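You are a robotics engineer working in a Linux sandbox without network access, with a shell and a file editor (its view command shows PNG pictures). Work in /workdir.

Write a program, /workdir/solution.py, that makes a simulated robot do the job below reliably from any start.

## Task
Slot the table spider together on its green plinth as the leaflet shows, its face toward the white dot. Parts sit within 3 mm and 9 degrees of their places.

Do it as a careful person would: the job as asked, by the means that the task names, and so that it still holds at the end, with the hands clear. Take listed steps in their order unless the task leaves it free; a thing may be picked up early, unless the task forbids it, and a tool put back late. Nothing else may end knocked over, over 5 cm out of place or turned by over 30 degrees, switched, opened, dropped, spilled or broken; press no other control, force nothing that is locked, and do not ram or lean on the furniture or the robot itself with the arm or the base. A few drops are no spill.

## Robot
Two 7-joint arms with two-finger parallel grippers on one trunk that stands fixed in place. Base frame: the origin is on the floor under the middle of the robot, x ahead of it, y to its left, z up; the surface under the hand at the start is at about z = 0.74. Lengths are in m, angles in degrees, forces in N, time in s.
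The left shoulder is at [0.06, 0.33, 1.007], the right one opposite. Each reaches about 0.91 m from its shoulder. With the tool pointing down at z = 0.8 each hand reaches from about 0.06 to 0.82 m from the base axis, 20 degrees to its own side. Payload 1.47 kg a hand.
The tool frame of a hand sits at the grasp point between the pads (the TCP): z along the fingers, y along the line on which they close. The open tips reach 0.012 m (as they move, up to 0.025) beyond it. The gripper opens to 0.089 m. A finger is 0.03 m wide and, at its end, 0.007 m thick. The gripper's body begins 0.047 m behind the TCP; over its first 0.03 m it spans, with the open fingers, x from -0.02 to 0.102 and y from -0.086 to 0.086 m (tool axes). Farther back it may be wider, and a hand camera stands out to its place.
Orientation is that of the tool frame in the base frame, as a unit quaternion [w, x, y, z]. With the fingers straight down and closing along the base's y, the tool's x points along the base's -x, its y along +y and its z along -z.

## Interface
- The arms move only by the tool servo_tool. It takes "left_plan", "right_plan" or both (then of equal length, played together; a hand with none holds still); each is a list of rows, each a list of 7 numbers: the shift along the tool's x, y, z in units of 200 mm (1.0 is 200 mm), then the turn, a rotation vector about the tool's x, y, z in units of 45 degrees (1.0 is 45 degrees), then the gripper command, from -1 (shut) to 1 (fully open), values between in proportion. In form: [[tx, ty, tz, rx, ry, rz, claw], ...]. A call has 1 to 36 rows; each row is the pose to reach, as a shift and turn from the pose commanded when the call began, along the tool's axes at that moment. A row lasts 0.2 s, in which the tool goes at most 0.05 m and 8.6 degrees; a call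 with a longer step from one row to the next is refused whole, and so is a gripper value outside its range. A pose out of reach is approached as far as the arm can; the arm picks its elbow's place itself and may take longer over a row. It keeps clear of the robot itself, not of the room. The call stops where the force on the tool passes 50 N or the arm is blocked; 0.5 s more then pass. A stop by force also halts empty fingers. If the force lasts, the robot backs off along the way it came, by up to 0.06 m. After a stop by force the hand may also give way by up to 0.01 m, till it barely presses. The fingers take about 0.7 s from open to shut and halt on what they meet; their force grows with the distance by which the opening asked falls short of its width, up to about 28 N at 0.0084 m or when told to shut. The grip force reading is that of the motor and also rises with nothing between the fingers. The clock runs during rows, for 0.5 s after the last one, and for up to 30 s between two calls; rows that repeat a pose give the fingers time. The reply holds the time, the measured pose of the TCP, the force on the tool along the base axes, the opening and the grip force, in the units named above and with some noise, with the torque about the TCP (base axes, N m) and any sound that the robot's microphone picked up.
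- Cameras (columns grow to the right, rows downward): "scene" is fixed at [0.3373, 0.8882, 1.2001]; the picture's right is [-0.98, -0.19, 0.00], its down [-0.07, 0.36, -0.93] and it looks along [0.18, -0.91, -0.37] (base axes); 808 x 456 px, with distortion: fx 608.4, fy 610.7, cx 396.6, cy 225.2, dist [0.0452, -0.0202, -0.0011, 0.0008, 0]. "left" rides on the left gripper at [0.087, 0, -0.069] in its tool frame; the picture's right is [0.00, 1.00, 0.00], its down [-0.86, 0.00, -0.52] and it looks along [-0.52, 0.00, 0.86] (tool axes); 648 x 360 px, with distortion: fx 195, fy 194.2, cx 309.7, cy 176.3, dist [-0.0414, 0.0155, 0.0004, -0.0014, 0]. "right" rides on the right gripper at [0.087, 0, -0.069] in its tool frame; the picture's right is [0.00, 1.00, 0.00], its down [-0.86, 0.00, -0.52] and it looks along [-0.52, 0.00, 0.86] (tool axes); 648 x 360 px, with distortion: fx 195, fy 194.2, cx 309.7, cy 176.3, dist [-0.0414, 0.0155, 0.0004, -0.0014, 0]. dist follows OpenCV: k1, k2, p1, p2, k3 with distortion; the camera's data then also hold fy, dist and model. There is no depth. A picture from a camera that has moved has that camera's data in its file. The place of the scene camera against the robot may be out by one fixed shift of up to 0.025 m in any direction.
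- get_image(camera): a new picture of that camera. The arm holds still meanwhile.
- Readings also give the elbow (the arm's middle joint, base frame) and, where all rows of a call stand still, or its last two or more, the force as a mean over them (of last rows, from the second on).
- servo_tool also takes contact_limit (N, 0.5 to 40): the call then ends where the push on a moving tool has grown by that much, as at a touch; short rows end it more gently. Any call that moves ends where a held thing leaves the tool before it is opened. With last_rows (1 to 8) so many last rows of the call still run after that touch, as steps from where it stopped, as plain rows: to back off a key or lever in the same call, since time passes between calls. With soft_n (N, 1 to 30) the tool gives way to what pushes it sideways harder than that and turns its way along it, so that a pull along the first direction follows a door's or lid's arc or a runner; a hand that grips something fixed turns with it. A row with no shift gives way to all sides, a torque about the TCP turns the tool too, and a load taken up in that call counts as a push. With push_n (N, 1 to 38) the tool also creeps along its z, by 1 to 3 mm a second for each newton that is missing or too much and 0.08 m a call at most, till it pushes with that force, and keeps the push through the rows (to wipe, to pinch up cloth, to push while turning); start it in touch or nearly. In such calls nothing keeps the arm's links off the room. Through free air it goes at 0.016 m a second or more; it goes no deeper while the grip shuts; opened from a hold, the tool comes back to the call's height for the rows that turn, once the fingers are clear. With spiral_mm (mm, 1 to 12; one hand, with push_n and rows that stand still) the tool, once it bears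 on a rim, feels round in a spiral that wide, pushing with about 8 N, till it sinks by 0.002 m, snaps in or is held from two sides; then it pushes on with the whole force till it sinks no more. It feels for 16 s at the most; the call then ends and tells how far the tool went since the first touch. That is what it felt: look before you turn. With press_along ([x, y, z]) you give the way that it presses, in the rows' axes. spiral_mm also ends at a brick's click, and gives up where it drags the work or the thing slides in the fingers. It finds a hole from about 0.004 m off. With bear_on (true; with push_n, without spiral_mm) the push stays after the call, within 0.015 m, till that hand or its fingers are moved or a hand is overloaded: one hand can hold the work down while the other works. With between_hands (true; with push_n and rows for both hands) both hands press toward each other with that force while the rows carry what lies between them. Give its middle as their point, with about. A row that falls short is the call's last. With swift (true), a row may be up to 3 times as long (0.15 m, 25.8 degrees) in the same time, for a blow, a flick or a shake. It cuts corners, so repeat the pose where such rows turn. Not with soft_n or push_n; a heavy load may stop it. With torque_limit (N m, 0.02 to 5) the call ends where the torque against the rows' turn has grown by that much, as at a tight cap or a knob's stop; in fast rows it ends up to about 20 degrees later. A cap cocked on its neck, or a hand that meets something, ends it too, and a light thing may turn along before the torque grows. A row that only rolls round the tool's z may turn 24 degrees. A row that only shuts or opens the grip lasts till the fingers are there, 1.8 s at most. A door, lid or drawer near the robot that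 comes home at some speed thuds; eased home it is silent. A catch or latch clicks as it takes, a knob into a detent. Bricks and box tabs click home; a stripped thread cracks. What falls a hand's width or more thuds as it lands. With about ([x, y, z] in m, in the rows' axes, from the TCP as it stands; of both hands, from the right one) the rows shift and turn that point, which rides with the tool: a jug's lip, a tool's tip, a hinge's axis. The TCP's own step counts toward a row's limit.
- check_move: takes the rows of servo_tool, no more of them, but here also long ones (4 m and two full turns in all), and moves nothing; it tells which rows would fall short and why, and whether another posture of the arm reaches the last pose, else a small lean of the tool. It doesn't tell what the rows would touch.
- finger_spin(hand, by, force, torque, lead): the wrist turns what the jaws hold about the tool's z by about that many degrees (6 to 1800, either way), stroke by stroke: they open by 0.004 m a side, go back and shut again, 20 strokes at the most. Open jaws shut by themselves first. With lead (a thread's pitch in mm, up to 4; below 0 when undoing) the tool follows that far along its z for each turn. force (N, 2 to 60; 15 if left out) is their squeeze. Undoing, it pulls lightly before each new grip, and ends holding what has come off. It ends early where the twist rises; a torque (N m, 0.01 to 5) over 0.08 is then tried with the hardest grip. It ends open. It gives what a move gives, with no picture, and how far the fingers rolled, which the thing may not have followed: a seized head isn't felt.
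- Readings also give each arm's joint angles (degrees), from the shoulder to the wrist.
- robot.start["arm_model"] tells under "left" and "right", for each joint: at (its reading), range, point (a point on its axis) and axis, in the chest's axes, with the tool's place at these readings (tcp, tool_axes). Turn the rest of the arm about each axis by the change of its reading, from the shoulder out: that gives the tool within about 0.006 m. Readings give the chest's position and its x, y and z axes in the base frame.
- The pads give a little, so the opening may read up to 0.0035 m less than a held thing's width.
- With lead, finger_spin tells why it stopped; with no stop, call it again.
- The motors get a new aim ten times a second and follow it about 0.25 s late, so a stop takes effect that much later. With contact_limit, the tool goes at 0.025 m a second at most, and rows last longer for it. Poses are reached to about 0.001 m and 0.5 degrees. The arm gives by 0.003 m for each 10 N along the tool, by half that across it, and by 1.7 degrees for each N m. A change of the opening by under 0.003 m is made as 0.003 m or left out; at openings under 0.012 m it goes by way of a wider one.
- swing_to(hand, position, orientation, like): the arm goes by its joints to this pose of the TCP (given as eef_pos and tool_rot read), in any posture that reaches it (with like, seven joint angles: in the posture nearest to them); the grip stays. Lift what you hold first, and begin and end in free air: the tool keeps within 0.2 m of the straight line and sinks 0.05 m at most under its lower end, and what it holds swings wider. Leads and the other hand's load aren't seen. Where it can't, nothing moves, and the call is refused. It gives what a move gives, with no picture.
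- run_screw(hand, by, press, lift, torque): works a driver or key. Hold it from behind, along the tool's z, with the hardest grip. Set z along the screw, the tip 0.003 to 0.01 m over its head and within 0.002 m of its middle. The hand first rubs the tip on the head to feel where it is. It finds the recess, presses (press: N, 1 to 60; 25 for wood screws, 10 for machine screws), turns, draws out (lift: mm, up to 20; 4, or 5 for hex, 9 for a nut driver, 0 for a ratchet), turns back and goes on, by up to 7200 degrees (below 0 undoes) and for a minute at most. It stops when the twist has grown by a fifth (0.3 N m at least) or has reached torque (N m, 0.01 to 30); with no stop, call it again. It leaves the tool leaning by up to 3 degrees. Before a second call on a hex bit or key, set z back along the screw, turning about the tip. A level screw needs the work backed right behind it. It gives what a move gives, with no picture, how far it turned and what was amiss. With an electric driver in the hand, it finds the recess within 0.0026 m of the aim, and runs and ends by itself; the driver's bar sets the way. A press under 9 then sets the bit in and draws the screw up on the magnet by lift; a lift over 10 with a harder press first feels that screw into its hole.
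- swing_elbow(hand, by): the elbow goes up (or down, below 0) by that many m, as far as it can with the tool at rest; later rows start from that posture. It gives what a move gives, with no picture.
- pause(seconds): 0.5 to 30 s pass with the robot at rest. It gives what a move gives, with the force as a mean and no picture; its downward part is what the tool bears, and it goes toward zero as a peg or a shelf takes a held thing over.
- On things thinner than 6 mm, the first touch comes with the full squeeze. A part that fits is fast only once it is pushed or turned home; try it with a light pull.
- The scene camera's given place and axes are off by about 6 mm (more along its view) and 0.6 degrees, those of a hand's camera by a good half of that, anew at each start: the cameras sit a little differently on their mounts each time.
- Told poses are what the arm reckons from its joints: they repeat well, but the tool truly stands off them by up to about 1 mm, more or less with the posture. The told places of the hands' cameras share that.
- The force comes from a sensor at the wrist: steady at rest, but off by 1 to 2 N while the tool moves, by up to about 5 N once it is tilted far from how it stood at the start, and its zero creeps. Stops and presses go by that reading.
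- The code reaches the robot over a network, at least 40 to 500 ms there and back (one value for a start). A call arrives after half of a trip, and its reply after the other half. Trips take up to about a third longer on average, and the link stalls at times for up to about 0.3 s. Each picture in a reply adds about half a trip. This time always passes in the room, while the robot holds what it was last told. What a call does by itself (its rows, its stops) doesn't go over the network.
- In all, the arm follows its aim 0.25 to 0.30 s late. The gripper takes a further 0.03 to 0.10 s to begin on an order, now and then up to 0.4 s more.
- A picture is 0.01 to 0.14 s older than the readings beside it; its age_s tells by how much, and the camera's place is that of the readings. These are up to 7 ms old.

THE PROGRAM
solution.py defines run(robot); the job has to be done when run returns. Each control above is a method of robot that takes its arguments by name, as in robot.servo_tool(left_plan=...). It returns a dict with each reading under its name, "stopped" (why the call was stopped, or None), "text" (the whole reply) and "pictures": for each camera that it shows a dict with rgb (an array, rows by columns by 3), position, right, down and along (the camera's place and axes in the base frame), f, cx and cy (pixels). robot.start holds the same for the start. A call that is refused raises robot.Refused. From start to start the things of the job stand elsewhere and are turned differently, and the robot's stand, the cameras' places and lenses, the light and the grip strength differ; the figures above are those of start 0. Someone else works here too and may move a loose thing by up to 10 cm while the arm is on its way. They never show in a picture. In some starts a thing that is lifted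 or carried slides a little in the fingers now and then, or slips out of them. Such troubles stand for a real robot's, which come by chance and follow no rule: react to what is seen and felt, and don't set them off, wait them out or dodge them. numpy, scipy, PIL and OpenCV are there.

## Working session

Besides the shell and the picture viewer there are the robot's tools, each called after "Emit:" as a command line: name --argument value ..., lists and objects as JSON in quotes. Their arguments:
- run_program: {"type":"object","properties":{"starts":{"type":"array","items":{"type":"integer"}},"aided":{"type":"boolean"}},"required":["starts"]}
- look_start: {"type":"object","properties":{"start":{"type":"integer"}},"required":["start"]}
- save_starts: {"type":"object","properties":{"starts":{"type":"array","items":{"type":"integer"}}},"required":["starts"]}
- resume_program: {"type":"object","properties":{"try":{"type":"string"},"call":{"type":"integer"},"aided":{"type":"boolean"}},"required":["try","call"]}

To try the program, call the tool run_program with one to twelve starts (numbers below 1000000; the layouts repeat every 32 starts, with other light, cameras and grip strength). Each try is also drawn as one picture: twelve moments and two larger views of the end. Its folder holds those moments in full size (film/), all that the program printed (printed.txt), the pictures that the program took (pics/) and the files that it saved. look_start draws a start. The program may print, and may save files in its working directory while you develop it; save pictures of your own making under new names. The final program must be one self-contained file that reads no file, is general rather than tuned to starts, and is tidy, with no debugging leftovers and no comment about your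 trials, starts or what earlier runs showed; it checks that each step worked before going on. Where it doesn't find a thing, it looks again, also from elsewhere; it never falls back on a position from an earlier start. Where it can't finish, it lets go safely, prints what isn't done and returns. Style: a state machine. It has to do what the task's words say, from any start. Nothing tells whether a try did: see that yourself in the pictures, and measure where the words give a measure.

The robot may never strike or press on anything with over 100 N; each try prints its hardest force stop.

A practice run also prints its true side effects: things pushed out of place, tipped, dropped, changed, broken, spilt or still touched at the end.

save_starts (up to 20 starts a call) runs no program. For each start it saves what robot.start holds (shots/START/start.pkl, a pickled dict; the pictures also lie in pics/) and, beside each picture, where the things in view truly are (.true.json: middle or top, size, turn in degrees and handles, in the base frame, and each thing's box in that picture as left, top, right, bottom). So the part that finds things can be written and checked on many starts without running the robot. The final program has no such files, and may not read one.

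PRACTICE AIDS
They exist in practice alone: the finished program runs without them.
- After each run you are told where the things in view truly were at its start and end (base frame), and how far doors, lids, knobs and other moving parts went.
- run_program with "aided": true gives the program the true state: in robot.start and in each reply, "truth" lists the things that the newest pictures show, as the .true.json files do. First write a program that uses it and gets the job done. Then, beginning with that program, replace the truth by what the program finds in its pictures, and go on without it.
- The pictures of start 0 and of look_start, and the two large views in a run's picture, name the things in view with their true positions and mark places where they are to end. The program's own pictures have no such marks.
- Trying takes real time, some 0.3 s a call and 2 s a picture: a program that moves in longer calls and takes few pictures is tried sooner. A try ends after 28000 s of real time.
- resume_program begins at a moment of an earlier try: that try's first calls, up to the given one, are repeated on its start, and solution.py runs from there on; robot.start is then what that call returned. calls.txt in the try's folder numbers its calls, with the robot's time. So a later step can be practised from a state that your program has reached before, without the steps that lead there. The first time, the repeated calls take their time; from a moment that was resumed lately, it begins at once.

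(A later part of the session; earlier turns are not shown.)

```bash
cd /workdir; ls; wc -l src/*.py dev/*.py; cat build.sh; cat src/p1_geometry.py src/p2_shapes.py
```

```text
build.sh
dev
pics
runs
shots
solution.py
src
start0
   69 src/p1_geometry.py
  184 src/p2_shapes.py
  262 src/p3_vision.py
  156 src/p4_arms.py
  104 src/p5_plan.py
  361 src/p6_job.py
   55 dev/base.py
   38 dev/cal0.py
   63 dev/dbg.py
   18 dev/ex1.py
   37 dev/ex2.py
   39 dev/ex3.py
   32 dev/ex4.py
   44 dev/ex5.py
   44 dev/ex6.py
   15 dev/ex7.py
   13 dev/kin0.py
   42 dev/lib.py
   12 dev/mont.py
   12 dev/r1.py
   16 dev/r2.py
   16 dev/show.py
   16 dev/slip.py
   20 dev/t1.py
   24 dev/t2.py
   29 dev/t3.py
    8 dev/truth.py
    9 dev/v1.py
    7 dev/v2.py
   29 dev/vis0.py
 1774 total
#!/bin/sh
cd /workdir; if [ "$1" = final ]; then cat src/p*.py > solution.py; else cat src/p*.py dev/dbg.py > solution.py; fi; python3 -c "import ast;ast.parse(open('solution.py').read())"; wc -l solution.py
from dataclasses import dataclass
from itertools import product

import cv2
import numpy as np
from scipy.spatial.transform import Rotation

# ---------------------------------------------------------------------------------------------
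# Poses: 4 x 4 matrices, lengths in m, angles in degrees
# ---------------------------------------------------------------------------------------------
MM = 0.001
UP = np.array([0.0, 0.0, 1.0])
inv = np.linalg.inv
norm = np.linalg.norm


def frame(position=(0, 0, 0), axes=np.eye(3)):
    pose = np.eye(4)
    pose[:3, :3], pose[:3, 3] = axes, position
    return pose


def shift(x=0.0, y=0.0, z=0.0):
    return frame((x, y, z))


def turn(axis, angle):
    return frame(axes=Rotation.from_euler(axis, angle, degrees=True).as_matrix())


def from_step(step):
    """The pose of a shift and a rotation vector."""
    return frame(step[:3], Rotation.from_rotvec(step[3:], degrees=True).as_matrix())


def to_step(pose):
    return np.r_[pose[:3, 3], Rotation.from_matrix(pose[:3, :3]).as_rotvec(degrees=True)]


def tidy(pose):
    """The nearest true rotation, with the same position."""
    return frame(pose[:3, 3], Rotation.from_matrix(pose[:3, :3]).as_matrix())


def apply(pose, points):
    return np.asarray(points) @ pose[:3, :3].T + pose[:3, 3]


def moved(pose, by):
    """The pose shifted along the base axes."""
    return frame(by) @ pose


def heading(vector):
    return float(np.degrees(np.arctan2(vector[1], vector[0])))


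def wrap(angle):
    return (angle + 180.0) % 360.0 - 180.0


def unit(vectors):
    return vectors / np.maximum(norm(vectors, axis=-1, keepdims=True), 1e-12)


def levelled(pose):
    return frame(pose[:3, 3]) @ turn("z", heading(pose[:3, 0]))


# ---------------------------------------------------------------------------------------------
# The kit. A plate lies in its own x-z plane with its foot at z = 0; outlines are in mm.
# A board's frame is in the middle of its top. The plinth's x runs from the dot to the tail.
# ---------------------------------------------------------------------------------------------
THICK = 4.0 * MM
TABLE_Z = 0.74
TAB_DEPTH = 8.0 * MM
RACK_DEPTH = 9.0 * MM
NOTCH_FLOOR = 52.0 * MM       # above the plinth
SPINE_TOP = 64.0 * MM
DARK_COLOURS = ("black", "purple")
DARK, BRIGHT, EITHER, PALE_LINE, DARK_LINE = range(5)    # how an edge looks, from the inside out


def arc(x, z, rx, rz, start, end):
    angles = np.radians(np.linspace(start, end, int(abs(end - start) / 6) + 2))
    return list(zip(x + rx * np.cos(angles), z + rz * np.sin(angles)))


def mirrored(right_half):
    return right_half + [(-x, z) for x, z in reversed(right_half)]


def slot_side(foot, top):
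    return [(2.2, top), (2.2, foot + 3), (3.7, foot)]


def disc_outline(rx, rz, height, slot):
    middle = height - rz
    start = -np.degrees(np.arcsin(min(middle / rz, np.cos(4.0 / rx))))
    return [mirrored(slot_side(0, slot) + arc(0, middle, rx, rz, start, 89))]


def legs_outline(foot, ankle, knee, hip):
    """Each joint is given by the point of the inner and of the outer edge."""
    inner, outer = zip(hip, knee, ankle, foot)
    angle = [np.degrees(np.arctan2(z - 59, x)) for x, z in hip]
    return [mirrored(slot_side(41.4, 51) + arc(0, 59, 18, 18, -77, angle[0]) + list(inner[1:])
                     + list(outer[:0:-1]) + arc(0, 59, 18, 18, angle[1], 89))]


def spine_outline():
    side = [(50, 8), (50, 16), (30, 27), (30, 47), (100, 47), (102.5, 49.5), (102.5, 69.5), (100, 72)]
    for x in (90, 70, 50, 30, 10):
        side += [(x + 3.7, 72), (x + 2.2, 69), (x + 2.2, 60), (x - 2.2, 60), (x - 2.2, 69), (x - 3.7, 72)]
    tabs = [(-41, 8), (-41, 1), (-40, 0), (-24, 0), (-23, 1), (-23, 8),
            (10, 8), (10, 1), (11, 0), (40.6, 0), (41.6, 1), (41.6, 8)]
    return [tabs + mirrored(side), arc(0, 28, 9, 9, 360, 6)]


def along_lines(starts, ends, spacing):
    """Evenly spaced points on line segments, and the segments' directions."""
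    lengths = norm(ends - starts, axis=1)
    edges = np.r_[0, np.cumsum(lengths)]
    at = np.arange(spacing / 2, edges[-1], spacing)
    index = np.searchsorted(edges, at, side="right") - 1
    directions = unit(ends - starts)[index]
    return starts[index] + directions * (at - edges[index])[:, None], directions


def clip_to_box(origins, rays, low, high):
    """The stretch of each ray, between 0 and 1, that lies in a box."""
    rays = np.where(np.abs(rays) < 1e-9, 1e-9, rays)
    a, b = (low - origins) / rays, (high - origins) / rays
    return np.maximum(np.minimum(a, b).max(1), 0), np.minimum(np.maximum(a, b).min(1), 1)


class Plate:
    """A flat part with dark cut edges."""
    CELL = 0.25 * MM

    def __init__(self, name, loops, colour, grip_height, mouth=0.0, slot_top=0.0):
        self.name, self.colour = name, colour
        self.grip_height, self.mouth, self.slot_top = grip_height * MM, mouth * MM, slot_top * MM
        self.loops = [np.array(loop, float) * MM for loop in loops]
        flat, ways = zip(*(along_lines(c, np.roll(c, -1, 0), 1.5 * MM) for c in self.loops))
        self.points = np.insert(np.vstack(flat), 1, 0, axis=1)
        self.ways = np.insert(np.vstack(ways), 1, 0, axis=1)
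        self.normals = self.ways[:, ::-1] * (1, 0, -1)
        self.height = self.loops[0][:, 1].max()
        self.half_width = self.loops[0][:, 0].max()
        self.low = np.array([-self.half_width, -THICK / 2, 0]) - 2 * MM
        self.high = np.array([self.half_width, THICK / 2, self.height]) + 2 * MM
        mask = np.zeros(np.ceil((self.high - self.low)[[2, 0]] / self.CELL).astype(int) + 1, np.uint8)
        cv2.fillPoly(mask, [np.round((c - self.low[[0, 2]]) / self.CELL).astype(np.int32) for c in self.loops], 1)
        self.depth = (cv2.distanceTransform(mask, cv2.DIST_L2, 3)
                      - cv2.distanceTransform(1 - mask, cv2.DIST_L2, 3)) * self.CELL
        rows, columns = np.nonzero(self.depth[::8, ::8] > 2 * MM)
        self.inside = np.c_[columns, 0 * rows, rows] * 8 * self.CELL + self.low * (1, 0, 1)

    def edges(self, eye, focal):
        """Points, directions, outward directions and looks of the edges that face the eye."""
        sight = eye - self.points
        facing = (sight * self.normals).sum(1) > 0
        across = np.array([0, 1.0 if eye[1] > 0 else -1.0, 0])
        half = across * THICK / 2
        sideways = np.broadcast_to(across, self.points.shape)
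        width = THICK * focal * np.abs(unit(np.cross(sight, self.ways))[:, 1]) / norm(sight, axis=1)
        if abs(eye[1]) < 2 * THICK:
            sets = [(facing, half, sideways, DARK), (facing, -half, -sideways, DARK)]
        elif self.colour in DARK_COLOURS:
            sets = [(~facing, half, self.normals, DARK), (facing, -half, self.normals, DARK)]
        else:
            wide, slim = facing & (width > 2.5), facing & (width < 1.0)
            sets = [(~facing, half, self.normals, EITHER), (slim, 0 * half, self.normals, EITHER),
                    (facing & ~wide & ~slim, 0 * half, self.normals, DARK_LINE),
                    (wide, half, self.normals, BRIGHT), (wide, -half, self.normals, DARK)]
        parts = [(self.points[m] + at, self.ways[m], out[m], np.full(m.sum(), look)) for m, at, out, look in sets]
        return [np.concatenate(column) for column in zip(*parts)]

    def hides(self, points, eye, margin):
        """Which points the plate, grown by the margin, covers from the eye."""
        rays = eye - points
        slab = np.array([0, 2 * MM - margin, 0])
        start, end = clip_to_box(points, rays, self.low + slab, self.high - slab)
        hidden = np.zeros(len(points), bool)
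        near = start < end
        at = start[near, None] + (end - start)[near, None] * np.linspace(0, 1, 40)
        cells = ((points[near, None] + at[..., None] * rays[near, None] - self.low) / self.CELL).astype(int)
        hidden[near] = (self.depth[cells[..., 2], cells[..., 0]] > -margin).any(1)
        return hidden


class Board:
    """A rack or the plinth; slots lists each plate that it holds with that plate's place."""

    def __init__(self, name, size, colour, slots=(), lines=()):
        self.name, self.colour = name, colour
        self.half, self.thick = np.array(size[:2]) * MM / 2, size[2] * MM
        self.slots = [(plate, shift(x * MM, y * MM, -RACK_DEPTH)) for plate, x, y in slots]
        self.corners = np.array([(1, 1, 0), (-1, 1, 0), (-1, -1, 0), (1, -1, 0)]) * np.r_[self.half, 0]
        points, ways = along_lines(self.corners, np.roll(self.corners, -1, 0), 4 * MM)
        straight = (np.abs(points[:, :2]) < self.half - 6 * MM).any(1)
        self.points, self.ways = points[straight], ways[straight]
        self.lines = along_lines(*np.transpose(lines, (1, 0, 2)) * MM, 4 * MM) if len(lines) else None

    def edges(self, eye, focal):
        normals = np.cross(self.ways, UP)
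        sight = eye - self.points
        width = self.thick * focal * (sight * normals).sum(1) / (sight ** 2).sum(1)
        clear = (width > 2) | (width < 0.3)
        parts = [(self.points[clear], self.ways[clear], normals[clear], np.where(width > 2, BRIGHT, EITHER)[clear])]
        if self.lines:
            points, ways = self.lines
            parts.append((points, ways, np.cross(ways, UP), np.full(len(points), PALE_LINE)))
        return [np.concatenate(column) for column in zip(*parts)]

    def hides(self, points, eye, margin):
        start, end = clip_to_box(points, eye - points, np.r_[-self.half, -self.thick], np.r_[self.half, 2 * margin])
        return start < end


def web_lines():
    def polar(radius, angle):
        return radius * np.cos(np.radians(angle)), radius * np.sin(np.radians(angle)), 0

    lines = []
    for angle in range(0, 360, 30):
        spans = ((55, 71), (77, 86)) if angle % 180 == 0 else ((16, 27), (33, 49), (55, 71), (77, 93))
        lines += [(polar(a, angle), polar(b, angle)) for a, b in spans]
    return lines


SPINE = Plate("spine", spine_outline(), "wood", 52)
SMALL = Plate("small disc", disc_outline(21, 21, 41, 13), "yellow", 28, 0, 13)
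MEDIUM = Plate("medium disc", disc_outline(30, 30, 59, 16.5), "orange", 40, 0, 16.5)
LARGE = Plate("large disc", disc_outline(37, 37, 73, 18.5), "purple", 55, 0, 18.5)
FACE = Plate("face", disc_outline(25, 27.5, 54, 10.5), "grey", 36, 0, 10.5)
SHORT = Plate("short leg pair", legs_outline([(58, 0), (66, 0)], [(49.3, 47.5), (56.7, 50.5)],
                                             [(31, 74.5), (32.5, 85)], [(17.6, 62.8), (13.2, 71.2)]), "black", 65, 41.4, 51)
LONG = Plate("long leg pair", legs_outline([(92, 0), (100, 0)], [(78.3, 61.5), (85.7, 64.5)],
                                           [(49.5, 100), (50, 111)], [(17, 64.9), (12, 72.4)]), "black", 65, 41.4, 51)
PLINTH = Board("plinth", (220, 220, 12), "green", lines=web_lines())
DISC_RACK = Board("disc rack", (260, 290, 13), "wood", [(SPINE, 0, 75), (LARGE, -5, -20), (FACE, 5, -100),
                                                    (MEDIUM, -80, -100), (MEDIUM, 90, -20),
                                                    (SMALL, -90, -20), (SMALL, 85, -100)])
LEG_RACK = Board("leg rack", (260, 290, 13), "wood", [(SHORT, 40, -50), (SHORT, -40, -115), (LONG, 0, 20), (LONG, 0, 100)])
DOT = np.array([-97.0, 0, 2.0]) * MM

# The leaflet's steps after the spine: each part and its notch along the plinth's x.
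LEAFLET = [(SMALL, 90), (MEDIUM, 70), (LARGE, 50), (MEDIUM, 30), (SMALL, 10),
           (SHORT, -10), (LONG, -30), (LONG, -50), (SHORT, -70), (FACE, -90)]
```

```bash
cd /workdir; cat src/p3_vision.py
```

```text
# ---------------------------------------------------------------------------------------------
# Seeing: outlines are fitted to the edges in the hand cameras' pictures
# ---------------------------------------------------------------------------------------------
CAMERA_IN_TOOL = tidy(frame((0.0866, 0, -0.0696), np.array([(0, 1, 0), (-0.8557, 0, -0.5175), (-0.5175, 0, 0.8557)]).T))


def finger_reach(gap):
    """How far the tips stand beyond the TCP at this opening."""
    return np.sqrt(0.055 ** 2 - (gap / 2 - 0.0089) ** 2) - 0.030


def hand_boxes(gap):
    """Boxes (low corner, high corner) in the tool frame that enclose the fingers and the palm."""
    tip, pad = finger_reach(gap), gap / 2
    one = [((-0.017, pad, tip - 0.045), (0.017, pad + 0.009, tip + 0.001)),
           ((-0.011, pad, tip - 0.045), (0.011, pad + 0.015, tip - 0.006)),
           ((-0.018, pad, -0.060), (0.018, pad + 0.035, tip - 0.036)),
           ((-0.018, min(pad, 0.015), -0.060), (0.018, max(pad + 0.045, 0.07), tip - 0.052))]
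    other = [((a[0], -b[1], a[2]), (b[0], -a[1], b[2])) for a, b in one]
    return np.array(one + other + [((-0.03, -0.06, -0.15), (0.03, 0.06, -0.055))])


@dataclass(eq=False)
class Thing:
    """A shape and its pose on its bearer: another thing, a hand (by name) or None for the base."""
    shape: object
    pose: np.ndarray
    bearer: object = None

    def place(self, tools=None):
        if isinstance(self.bearer, Thing):
            return self.bearer.place(tools) @ self.pose
        return tools[self.bearer] @ self.pose if self.bearer else self.pose


class View:
    """One picture of a hand's camera; mount is that camera's offset from its told place."""

    def __init__(self, picture, hand, mount, tools, gaps):
        self.hand, self.mount, self.gaps = hand, mount, gaps
        self.image = cv2.GaussianBlur(picture["rgb"].astype(np.float32), (0, 0), 0.5)
        self.told = tidy(frame(picture["position"], np.array([picture[k] for k in ("right", "down", "along")]).T))
        self.tools = {**tools, hand: self.told @ inv(CAMERA_IN_TOOL)}
        self.slack = Thing(None, np.eye(4))
        self.focal = np.array([picture["f"], picture.get("fy", picture["f"])])
        self.centre = np.array([picture["cx"], picture["cy"]])
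        self.lens = picture.get("dist", np.zeros(5))

    @property
    def camera(self):
        return self.told @ self.mount.pose @ self.slack.pose

    def place_of(self, thing):
        return thing.place(self.tools)

    def pixels(self, points):
        """Pixels of points given in the camera's frame."""
        x, y = np.clip(points[..., :2] / np.maximum(points[..., 2:], 1e-3), -2.5, 2.5).T
        k1, k2, p1, p2, k3 = self.lens
        r2 = x * x + y * y
        gain = 1 + r2 * (k1 + r2 * (k2 + r2 * k3))
        bent = np.array([x * gain + 2 * p1 * x * y + p2 * (r2 + 2 * x * x),
                         y * gain + 2 * p2 * x * y + p1 * (r2 + 2 * y * y)])
        return bent.T * self.focal + self.centre

    def project(self, points):
        return self.pixels(apply(inv(self.camera), points))

    def sample(self, pixels):
        grid = pixels.astype(np.float32)
        return cv2.remap(self.image, grid[..., 0], grid[..., 1], cv2.INTER_LINEAR, borderMode=cv2.BORDER_REPLICATE)

    def colours(self, points):
        return self.sample(self.project(points)[:, None])[:, 0] if len(points) else np.zeros((0, 3))

    def sees(self, points, others=()):
        """Which points (base frame) are in the picture and clear of the hands and the other things."""
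        pixels = self.project(points)
        seen = ((pixels > 5) & (pixels < np.array(self.image.shape[1::-1]) - 6)).all(1)
        seen &= apply(inv(self.camera), points)[:, 2] > 0.02
        seen[seen] = ~self.covered(points[seen], others, 1 * MM)
        return seen

    def covered(self, points, others, margin):
        """Which points have a hand, or one of the things grown by the margin, in front of them."""
        eye, hidden = self.camera[:3, 3], np.zeros(len(points), bool)
        for hand, tool in self.tools.items():
            local = apply(inv(tool), points)
            rays = apply(inv(tool), eye) - local
            for low, high in hand_boxes(self.gaps[hand]):
                start, end = clip_to_box(local, rays, low, high)
                hidden |= start < end
        for other in others:
            back = inv(self.place_of(other))
            hidden |= other.shape.hides(apply(back, points), apply(back, eye), margin)
        return hidden


@dataclass
class Match:
    """Outline points of a thing, and where their edges were found in a view."""
    view: View
    thing: Thing
    points: np.ndarray
    normals: np.ndarray
    found: np.ndarray
    weights: np.ndarray

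    def misses(self):
        return ((self.view.project(apply(self.view.place_of(self.thing), self.points)) - self.found) * self.normals).sum(1)


def match_edges(view, thing, scene, reach):
    """Search across each visible outline point, within reach pixels, for an edge of the right look."""
    place = view.place_of(thing)
    eye = apply(inv(place), view.camera[:3, 3])
    points, ways, outward, looks = thing.shape.edges(eye, view.focal[0])
    others = [other for other in scene if other is not thing]
    keep = view.sees(apply(place, points), others)
    if isinstance(thing.shape, Plate):
        keep &= ~thing.shape.hides(points, eye, -0.4 * MM)
        beyond = apply(place, points + 0.2 * unit(points - eye))
        rim = keep & (looks != BRIGHT)
        keep[rim] = ~view.covered(beyond[rim], [other for other in others if other.shape.colour in DARK_COLOURS], 2 * MM)
    pixels = view.project(apply(place, points))
    along = view.project(apply(place, points + ways * MM)) - pixels
    keep &= norm(along, axis=1) > 0.15
    points, outward, looks, pixels, along = (a[keep] for a in (points, outward, looks, pixels, along))
    if not len(points):
        return Match(view, thing, points, pixels, pixels, np.zeros(0))
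    density = np.minimum(norm(along, axis=1), 1.0)
    along = unit(along)
    normals = along[:, ::-1] * (1, -1)
    normals *= np.where(((view.project(apply(place, points + outward * MM)) - pixels) * normals).sum(1) < 0, -1, 1)[:, None]

    offsets = np.arange(-reach - 2.5, reach + 2.51, 0.5)
    grid = pixels[:, None] + offsets[None, :, None] * normals[:, None]
    profile = sum(view.sample(grid + side * along[:, None]) for side in (-0.8, 0, 0.8)) / 3
    grey = profile @ np.array([0.35, 0.5, 0.15], np.float32)
    rise = grey[:, 5:-3] - grey[:, 3:-5]
    bump = (grey[:, 4:-4] - (grey[:, :-8] + grey[:, 8:]) / 2) * 0.7
    change = norm(profile[:, 5:-3] - profile[:, 3:-5], axis=2) / np.sqrt(3)
    strength = np.choose(looks[:, None], [rise, -rise, change, bump, -bump])
    before, here, after = strength[:, :-2], strength[:, 1:-1], strength[:, 2:]
    contrast = here / (0.3 * grey[:, 5:-5] + 25)
    offsets = offsets[5:-5]
    score = np.where((here >= before) & (here > after) & (contrast > 0.07),
                     np.sqrt(np.abs(contrast)) * np.exp(-0.7 * (offsets / reach) ** 2), 0)
    best = np.arange(len(points)), score.argmax(1)
    fine = 0.25 * (before - after)[best] / np.minimum((before - 2 * here + after)[best], -1e-6)
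    found = pixels + (offsets[best[1]] + np.clip(fine, -0.25, 0.25))[:, None] * normals
    weights = np.where(score[best] > 0, np.clip(contrast[best] / 0.3, 0, 1) * density, 0)
    return Match(view, thing, points, normals, found, weights)


def spread(x=0.0, y=0.0, z=0.0, rx=0.0, ry=0.0, rz=0.0):
    """How far a pose may be off along and about its own axes, in mm and degrees."""
    return np.maximum([x * MM, y * MM, z * MM, rx, ry, rz], 1e-7)


def fit(views, things, free, scene=(), reaches=(6, 4, 3, 2, 1.5)):
    """Adjust the free poses (a dict of thing: spread) till the things' outlines lie on the edges.

    Returns for each thing the share of its visible outline that has an edge, and that outline's size.
    """
    column = {thing: slice(6 * i, 6 * i + 6) for i, thing in enumerate(free)}
    first = {thing: thing.pose for thing in free}
    sigma = np.concatenate(list(free.values()))
    for reach in reaches:
        matches = [match_edges(view, thing, scene, reach) for view in views for thing in things]
        matches = [match for match in matches if len(match.points)]
        for _ in range(3):
            normal = np.eye(len(sigma))
            pull = np.concatenate([to_step(inv(first[thing]) @ thing.pose) for thing in free]) / sigma
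            for match in matches:
                local = apply(inv(match.view.camera) @ match.view.place_of(match.thing), match.points)
                pixels = match.view.pixels(local)
                miss = ((pixels - match.found) * match.normals).sum(1)
                slope = np.array([((match.view.pixels(local + step) - pixels) * match.normals).sum(1)
                                  for step in np.eye(3) * 1e-5]).T / 1e-5
                rows = np.zeros((len(miss), len(sigma)))
                for mover in (match.thing, match.thing.bearer):
                    if mover in column:
                        back = inv(match.view.place_of(mover)) @ match.view.camera
                        own = slope @ back[:3, :3].T
                        rows[:, column[mover]] = np.c_[own, np.radians(np.cross(apply(back, local), own))]
                for offset in (match.view.mount, match.view.slack):
                    if offset in column:
                        rows[:, column[offset]] = -np.c_[slope, np.radians(np.cross(local, slope))]
                weights = match.weights / (1 + (miss / (0.3 * reach)) ** 2) / 0.7 ** 2
                rows *= sigma
                normal += rows.T @ (rows * weights[:, None])
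                pull += rows.T @ (weights * miss)
            step = -np.linalg.solve(normal, pull) * sigma
            for thing in free:
                thing.pose = thing.pose @ from_step(step[column[thing]])
    result = {}
    for thing in things:
        good = [hit for m in matches if m.thing is thing for hit in (m.weights > 0) & (np.abs(m.misses()) < 0.8)]
        result[thing] = (float(np.mean(good)) if good else 0.0, len(good))
    return result


def has_colour(rgb, colour):
    """Which pixels could be of the colour, under any usual light."""
    r, g, b = np.moveaxis(rgb + 4.0, -1, 0)
    return {"green": (g > 1.13 * r) & (g > 1.25 * b),
            "wood": (r > 1.4 * b) & (r > 1.03 * g) & (g > 0.55 * r) & (g > 1.1 * b),
            "yellow": (r > 1.8 * b) & (g > 0.6 * r) & (g > 1.8 * b),
            "orange": (r > 1.7 * g) & (r > 2 * b),
            "purple": (b > 1.2 * g) & (r > 1.05 * g),
            "grey": (r < 1.5 * b) & (g < 1.3 * b) & (b < 1.2 * g) & (g > 25),
            "black": np.maximum(r, g) < 75}[colour]


def find_boards(views, board, count=1, others=()):
    """Rough poses and scores of the likeliest boards of this size and colour, from a plan view."""
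    cell, top = 4 * MM, TABLE_Z + board.thick
    xs, ys = np.arange(0.2, 1.1, cell), np.arange(-0.8, 0.8, cell)
    ground = np.stack([*np.meshgrid(xs, ys, indexing="ij"), np.full((len(xs), len(ys)), top)], -1)
    votes, voters = np.zeros(ground.shape[:2], np.float32), np.zeros(ground.shape[:2], np.float32)
    for view in views:
        seen = view.sees(ground.reshape(-1, 3), others).reshape(votes.shape)
        coloured = has_colour(view.sample(view.project(ground.reshape(-1, 3)).reshape(*votes.shape, 2)), board.colour)
        weight = seen / norm(ground - view.camera[:3, 3], axis=2) ** 4
        votes += weight * np.where(coloured, 1, -1)
        voters += weight
    votes /= np.maximum(voters, 1e-6)
    span = np.arange(-55, 56) * cell
    around = np.stack([*np.meshgrid(span, span, indexing="ij"), np.zeros((111, 111))], -1)
    angles = np.arange(0, 90 if board.half[0] == board.half[1] else 180, 2.0)
    scores = []
    for angle in angles:
        beyond = (np.abs(apply(turn("z", -angle), around)[..., :2]) - board.half).max(2)
        inside, border, outside = beyond < 0, (beyond < 0) & (beyond > -0.012), (beyond >= 0) & (beyond < 0.012)
        kernel = 0.4 * inside / inside.sum() + 0.3 * border / border.sum() - 0.3 * outside / outside.sum()
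        scores.append(cv2.filter2D(votes, -1, kernel.astype(np.float32), borderType=cv2.BORDER_CONSTANT))
    scores, found = np.array(scores), []
    for _ in range(count):
        k, i, j = np.unravel_index(scores.argmax(), scores.shape)
        found.append((frame(ground[i, j]) @ turn("z", angles[k]), float(scores[k, i, j])))
        scores[:, norm(ground - ground[i, j], axis=2) < 0.2] = -1
    return found


def dot_brightness(views, pose, others=()):
    """How white the place of the dot is, were the plinth to lie like this."""
    spot = apply(pose, DOT + np.array([(x, y, 0) for x in (-4, 0, 4) for y in (-4, 4)]) * MM)
    colours = np.vstack([view.colours(spot[view.sees(spot, others)]) for view in views])
    return float(np.median(colours.min(1) / (colours.max(1) + 5))) if len(colours) else 0.0


def colour_share(views, thing, others=()):
    """The share of the plate's visible face that has the plate's colour, and how many points show."""
    votes = []
    for view in views:
        points = apply(view.place_of(thing), thing.shape.inside)
        seen = view.sees(points, [other for other in others if other is not thing])
        votes.extend(has_colour(view.colours(points[seen]), thing.shape.colour))
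    return (float(np.mean(votes)) if votes else 0.0), len(votes)
```

```bash
cd /workdir; cat src/p4_arms.py src/p5_plan.py
```

```text
# ---------------------------------------------------------------------------------------------
# Moving
# ---------------------------------------------------------------------------------------------
HANDS = ("left", "right")
SIDE = {"left": 1.0, "right": -1.0}
OTHER = {"left": "right", "right": "left"}
SHOULDER = {hand: np.array([0.06, 0.33 * SIDE[hand], 1.007]) for hand in HANDS}
WRIST = np.array([0, 0, -0.247])      # in the tool frame
LONGEST_STRETCH = 0.638
FULL_GAP = 0.0888
POINTING_DOWN = frame(axes=np.diag([-1.0, 1.0, -1.0]))
HAND_BALLS = np.array([(0, 0, 0.005, 0.025), (0, 0.025, -0.045, 0.035), (0, -0.025, -0.045, 0.035), (0, 0.02, -0.09, 0.045),
                       (0, -0.02, -0.09, 0.045), (0, 0, -0.14, 0.06), (0, 0, -0.2, 0.06), (0, 0, -0.27, 0.06),
                       (0.087, 0, -0.069, 0.028), (0.06, 0, -0.105, 0.028)])


class Trouble(Exception):
    """A step did not work out."""


def tool_pose(position, yaw, lean=0.0, roll=0.0):
    """Fingers down and the camera looking toward yaw; a lean lays the hand over that way."""
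    return frame(position) @ turn("z", yaw) @ turn("y", lean) @ turn("x", roll) @ POINTING_DOWN


def stretch(hand, pose):
    """How far the arm has to stretch from the shoulder to its wrist joint."""
    wrist = apply(pose, WRIST) - SHOULDER[hand]
    axial = wrist @ pose[:3, 2]
    return np.hypot(axial, norm(wrist - axial * pose[:3, 2]) - 0.076)


def winding(hand, pose, near=180.0):
    """How far the last joint is turned, from 0 at one of its stops to 360 at the other."""
    return near + wrap(SIDE[hand] * (heading(-pose[:3, 0]) - heading(apply(pose, WRIST) - SHOULDER[hand])) - near)


def reaches(hand, pose):
    return stretch(hand, pose) <= LONGEST_STRETCH and 18 < winding(hand, pose) < 335


def within_reach(hand, pose):
    """The pose, drawn toward the shoulder as far as is needed."""
    for _ in range(150):
        if stretch(hand, pose) <= LONGEST_STRETCH:
            break
        pose = moved(pose, 2 * MM * unit((SHOULDER[hand] - apply(pose, WRIST)) * (1, 1, 0)))
    return pose


def coordinates(hand, pose, near=180.0):
    """The arguments of tool_pose, with the yaw counted so that no path crosses the wrist's stop."""
    _, lean, roll = Rotation.from_matrix((pose @ POINTING_DOWN)[:3, :3]).as_euler("ZYX", degrees=True)
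    yaw = heading(apply(pose, WRIST) - SHOULDER[hand]) + SIDE[hand] * winding(hand, pose, near)
    return np.r_[pose[:3, 3], yaw, lean, roll]


def arm_balls(hand, pose):
    """Balls (middle and radius) that cover the hand and the forearm."""
    wrist = apply(pose, WRIST)
    back = unit(SHOULDER[hand] + 0.1 * UP - wrist)
    forearm = [(*(wrist + back * length), 0.09) for length in (0.08, 0.15, 0.22, 0.29, 0.36)]
    return np.vstack([np.c_[apply(pose, HAND_BALLS[:, :3]), HAND_BALLS[:, 3]], forearm])


def clearance(balls, others):
    return (norm(balls[:, None, :3] - others[:, :3], axis=2) - balls[:, 3:] - others[:, 3]).min()


class Arms:
    """Both arms: keeps the commanded poses, the newest readings and the cameras' offsets."""

    def __init__(self, robot):
        self.robot, self.reading = robot, robot.start
        self.aim = self.poses()
        self.opening = self.gaps()
        self.mount = {hand: Thing(None, np.eye(4)) for hand in HANDS}

    def pose(self, hand):
        quaternion = np.roll(self.reading[f"{hand}_tool_rot"], -1)
        return frame(self.reading[f"{hand}_eef_pos"], Rotation.from_quat(quaternion).as_matrix())

    def poses(self):
        return {hand: self.pose(hand) for hand in HANDS}

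    def gaps(self):
        return {hand: self.reading[f"{hand}_finger_gap"] for hand in HANDS}

    def force(self, hand):
        return np.array(self.reading[f"{hand}_force"])

    def view(self, hand, picture):
        return View(picture, hand, self.mount[hand], self.poses(), self.gaps())

    def look(self, *hands):
        views = [self.view(hand, self.robot.get_image(camera=hand)["pictures"][hand]) for hand in hands]
        for view in views:
            view.tools.update({other.hand: other.tools[other.hand] for other in views})
        return views

    def play(self, hand, poses, **options):
        """Run one row for each pose. Returns why the call was stopped, or None."""
        start, claw = self.aim[hand], np.clip(2 * self.opening[hand] / FULL_GAP - 1, -1, 1)
        rows = [[*(to_step(inv(start) @ pose) / np.repeat([0.2, 45.0], 3)).tolist(), float(claw)] for pose in poses]
        self.reading = self.robot.servo_tool(**{f"{hand}_plan": rows}, **options)
        stopped, reached = self.reading["stopped"], self.pose(hand)
        self.aim[hand] = tidy(poses[-1])
        miss = to_step(inv(poses[-1]) @ reached)
        if stopped or norm(miss[:3]) > 2.5 * MM or norm(miss[3:]) > 1:
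            self.aim[hand] = reached
        if norm(miss[:3]) > 6 * MM or norm(miss[3:]) > 3:
            return stopped or "it fell short"
        return stopped

    def move(self, hand, *goals, step=0.035, settle=1, **options):
        """Go straight from goal to goal, at most step a row. Returns why it stopped, or None."""
        poses, last = [], self.aim[hand]
        for goal in goals:
            change = to_step(inv(last) @ goal)
            count = int(max(norm(change[:3]) / step, norm(change[3:]) / 8.0) + 0.999)
            poses += [last @ from_step(change * (i + 1) / count) for i in range(count)]
            last = goal
        poses += [last] * (settle or not poses)
        for i in range(0, len(poses), 36):
            stopped = self.play(hand, poses[i:i + 36], **options)
            if stopped:
                return stopped
        return None

    def go(self, hand, *goals, **options):
        """A move through free air, which has to arrive."""
        stopped = self.move(hand, *goals, **options)
        if stopped and not self.reading["stopped"] and norm((goals[-1] - self.aim[hand])[:3, 3]) < 0.015:
            stopped = self.move(hand, goals[-1], **options)
        if stopped:
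            raise Trouble(f"the {hand} hand did not arrive: {stopped}")

    def feel(self, hand, goal, limit, step=0.004):
        """A slow move that ends at a touch. Returns how far short of the goal it ended."""
        self.move(hand, goal, step=step, settle=0, contact_limit=limit)
        return norm((goal - self.aim[hand])[:3, 3])

    def travel(self, hand, goal, height):
        """Rise till the TCP is at least at this height, cross over and come down on the goal."""
        start = coordinates(hand, self.aim[hand], self.reading[f"{hand}_joint angles"][6] + 180)
        end = coordinates(hand, goal)
        start[2], end[2] = max(start[2], height), max(end[2], height)
        count = int(max(norm((end - start)[:3]) / 0.034, norm((end - start)[3:]) / 7.5)) + 2
        path = [within_reach(hand, tool_pose(c[:3], *c[3:])) for c in np.linspace(start, end, count)]
        self.go(hand, *path, goal)

    def grip(self, hand, opening):
        self.opening[hand] = opening
        self.play(hand, [self.aim[hand]] * 3)


# ---------------------------------------------------------------------------------------------
# Planning grips, and where the free hand watches from
# ---------------------------------------------------------------------------------------------
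TALLEST = TABLE_Z + 0.125     # the top of anything on the boards
FLIPS = (np.eye(4), turn("z", 180))


@dataclass
class Plan:
    """Which hand takes a part, the tool's pose on that part, and whether it goes in turned round."""
    hand: str
    grasp: np.ndarray
    flip: np.ndarray
    cost: float


def grasp_of(plate, lean=0.0, offset=0.0):
    """The tool's pose in the frame of the plate that it holds."""
    return shift(offset, 0, plate.grip_height) @ turn("y", lean) @ shift(z=finger_reach(THICK)) @ POINTING_DOWN


def grasps_of(plate):
    """The plate's grasps, each with a cost; the plain ones come first."""
    if plate is SPINE:
        ways = [(lean, offset) for lean in (0, -10, 10, -18, 20, 30) for offset in (0, -20, 20, -35, 35)]
    else:
        ways = [(lean, -4 * (lean > 25)) for lean in (0, 8, 16, 24, 32)]
    return sorted((((lean / 8) ** 2 + (offset / 20) ** 2, grasp_of(plate, lean, offset * MM)) for lean, offset in ways),
                  key=lambda way: way[0])


def seat_of(plate, notch):
    """The plate's final pose on the plinth."""
    if plate is SPINE:
        return shift(z=-TAB_DEPTH)
    return shift(notch * MM, 0, NOTCH_FLOOR - plate.slot_top) @ turn("z", 90)


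def carrying_height(plate):
    """The height of the TCP at which the held plate clears everything."""
    return TALLEST + 0.012 + plate.grip_height + finger_reach(THICK)


def lifted(pose, height):
    return moved(pose, UP * max(height - pose[2, 3], 0))


def plan_transfer(hand, plate, source, target):
    """The cheapest way for this hand to take the plate from one pose to the other, or None."""
    plans = []
    for cost, grasp in grasps_of(plate):
        if plans and cost > plans[0].cost:
            break
        for first in FLIPS:
            pick = source @ first @ grasp
            if not (reaches(hand, pick) and reaches(hand, moved(pick, 0.025 * UP))):
                continue
            for second in [first] if plate is SPINE else FLIPS:
                place = target @ second @ grasp
                if reaches(hand, place) and reaches(hand, moved(place, 0.07 * UP)):
                    swing = abs(coordinates(hand, pick)[3] - coordinates(hand, place)[3])
                    awkward = 0.3 * (place[1, 0] * SIDE[hand] < 0)
                    plans.append(Plan(hand, first @ grasp, second @ first, cost + swing / 400 + awkward))
        plans.sort(key=lambda plan: plan.cost)
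    return plans[0] if plans else None


def board_gap(board, pose, other):
    """The room between a board at this pose and another one."""
    return (np.abs(apply(inv(other.pose) @ pose, board.shape.points)[:, :2]) - other.shape.half).max(1).min()


def plan_watch(arms, hand, part, tool, others):
    """Poses from which this hand's camera sees a part in the other hand, the best first."""
    worker, place = OTHER[hand], tool @ part.pose
    spot = apply(place, (0, 0, part.shape.mouth + 0.01))
    marks = apply(place, part.shape.points[::3])
    taken = np.vstack([arm_balls(worker, moved(tool, rise * UP)) for rise in (-0.06, 0, 0.03)] + [np.insert(marks, 3, 0, axis=1)])
    candidates = []
    for bearing, distance, aside, lean in product(range(0, 360, 15), (0.17, 0.21, 0.26), (-60, -35, 35, 60), (0, 25)):
        facing = abs(place[:3, 1] @ turn("z", bearing)[:3, 0])
        eye = apply(frame(spot) @ turn("z", bearing), (-distance, 0, 0.5 * distance))
        pose = tool_pose((0, 0, 0), bearing + aside, lean)
        pose = lifted(moved(pose, eye - apply(pose, CAMERA_IN_TOOL[:3, 3])), TALLEST + 0.05)
        camera = pose @ CAMERA_IN_TOOL
        local = apply(inv(camera), spot)
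        if facing > 0.25 and local[2] > 0.8 * abs(local[0]) + 0.01 and local[2] > 1.5 * abs(local[1]) and reaches(hand, pose):
            size = (unit(camera[:3, 3] - spot) @ place[:3, 1]) ** 2 / norm(local)
            behind = max(pose[0, 3], camera[0, 3]) - spot[0]
            if behind < 0.1 and clearance(arm_balls(hand, pose), taken) > 0.035:
                candidates.append((size * (1 - 0.004 * lean), pose))
    candidates.sort(key=lambda candidate: -candidate[0])

    def worth(candidate):
        size, pose = candidate
        camera = pose @ CAMERA_IN_TOOL
        picture = dict(zip(("right", "down", "along", "position"), camera[:3].T), rgb=np.zeros((360, 648, 3)), f=195, cx=310, cy=176)
        view = View(picture, hand, arms.mount[hand], {worker: tool}, {hand: 0.0, worker: THICK})
        seen = view.sees(marks, others)
        return size * (seen.mean() + seen[norm(marks - spot, axis=1) < 0.015].mean()) ** 2

    return [pose for _, pose in sorted(candidates[:50], key=worth, reverse=True)]
```

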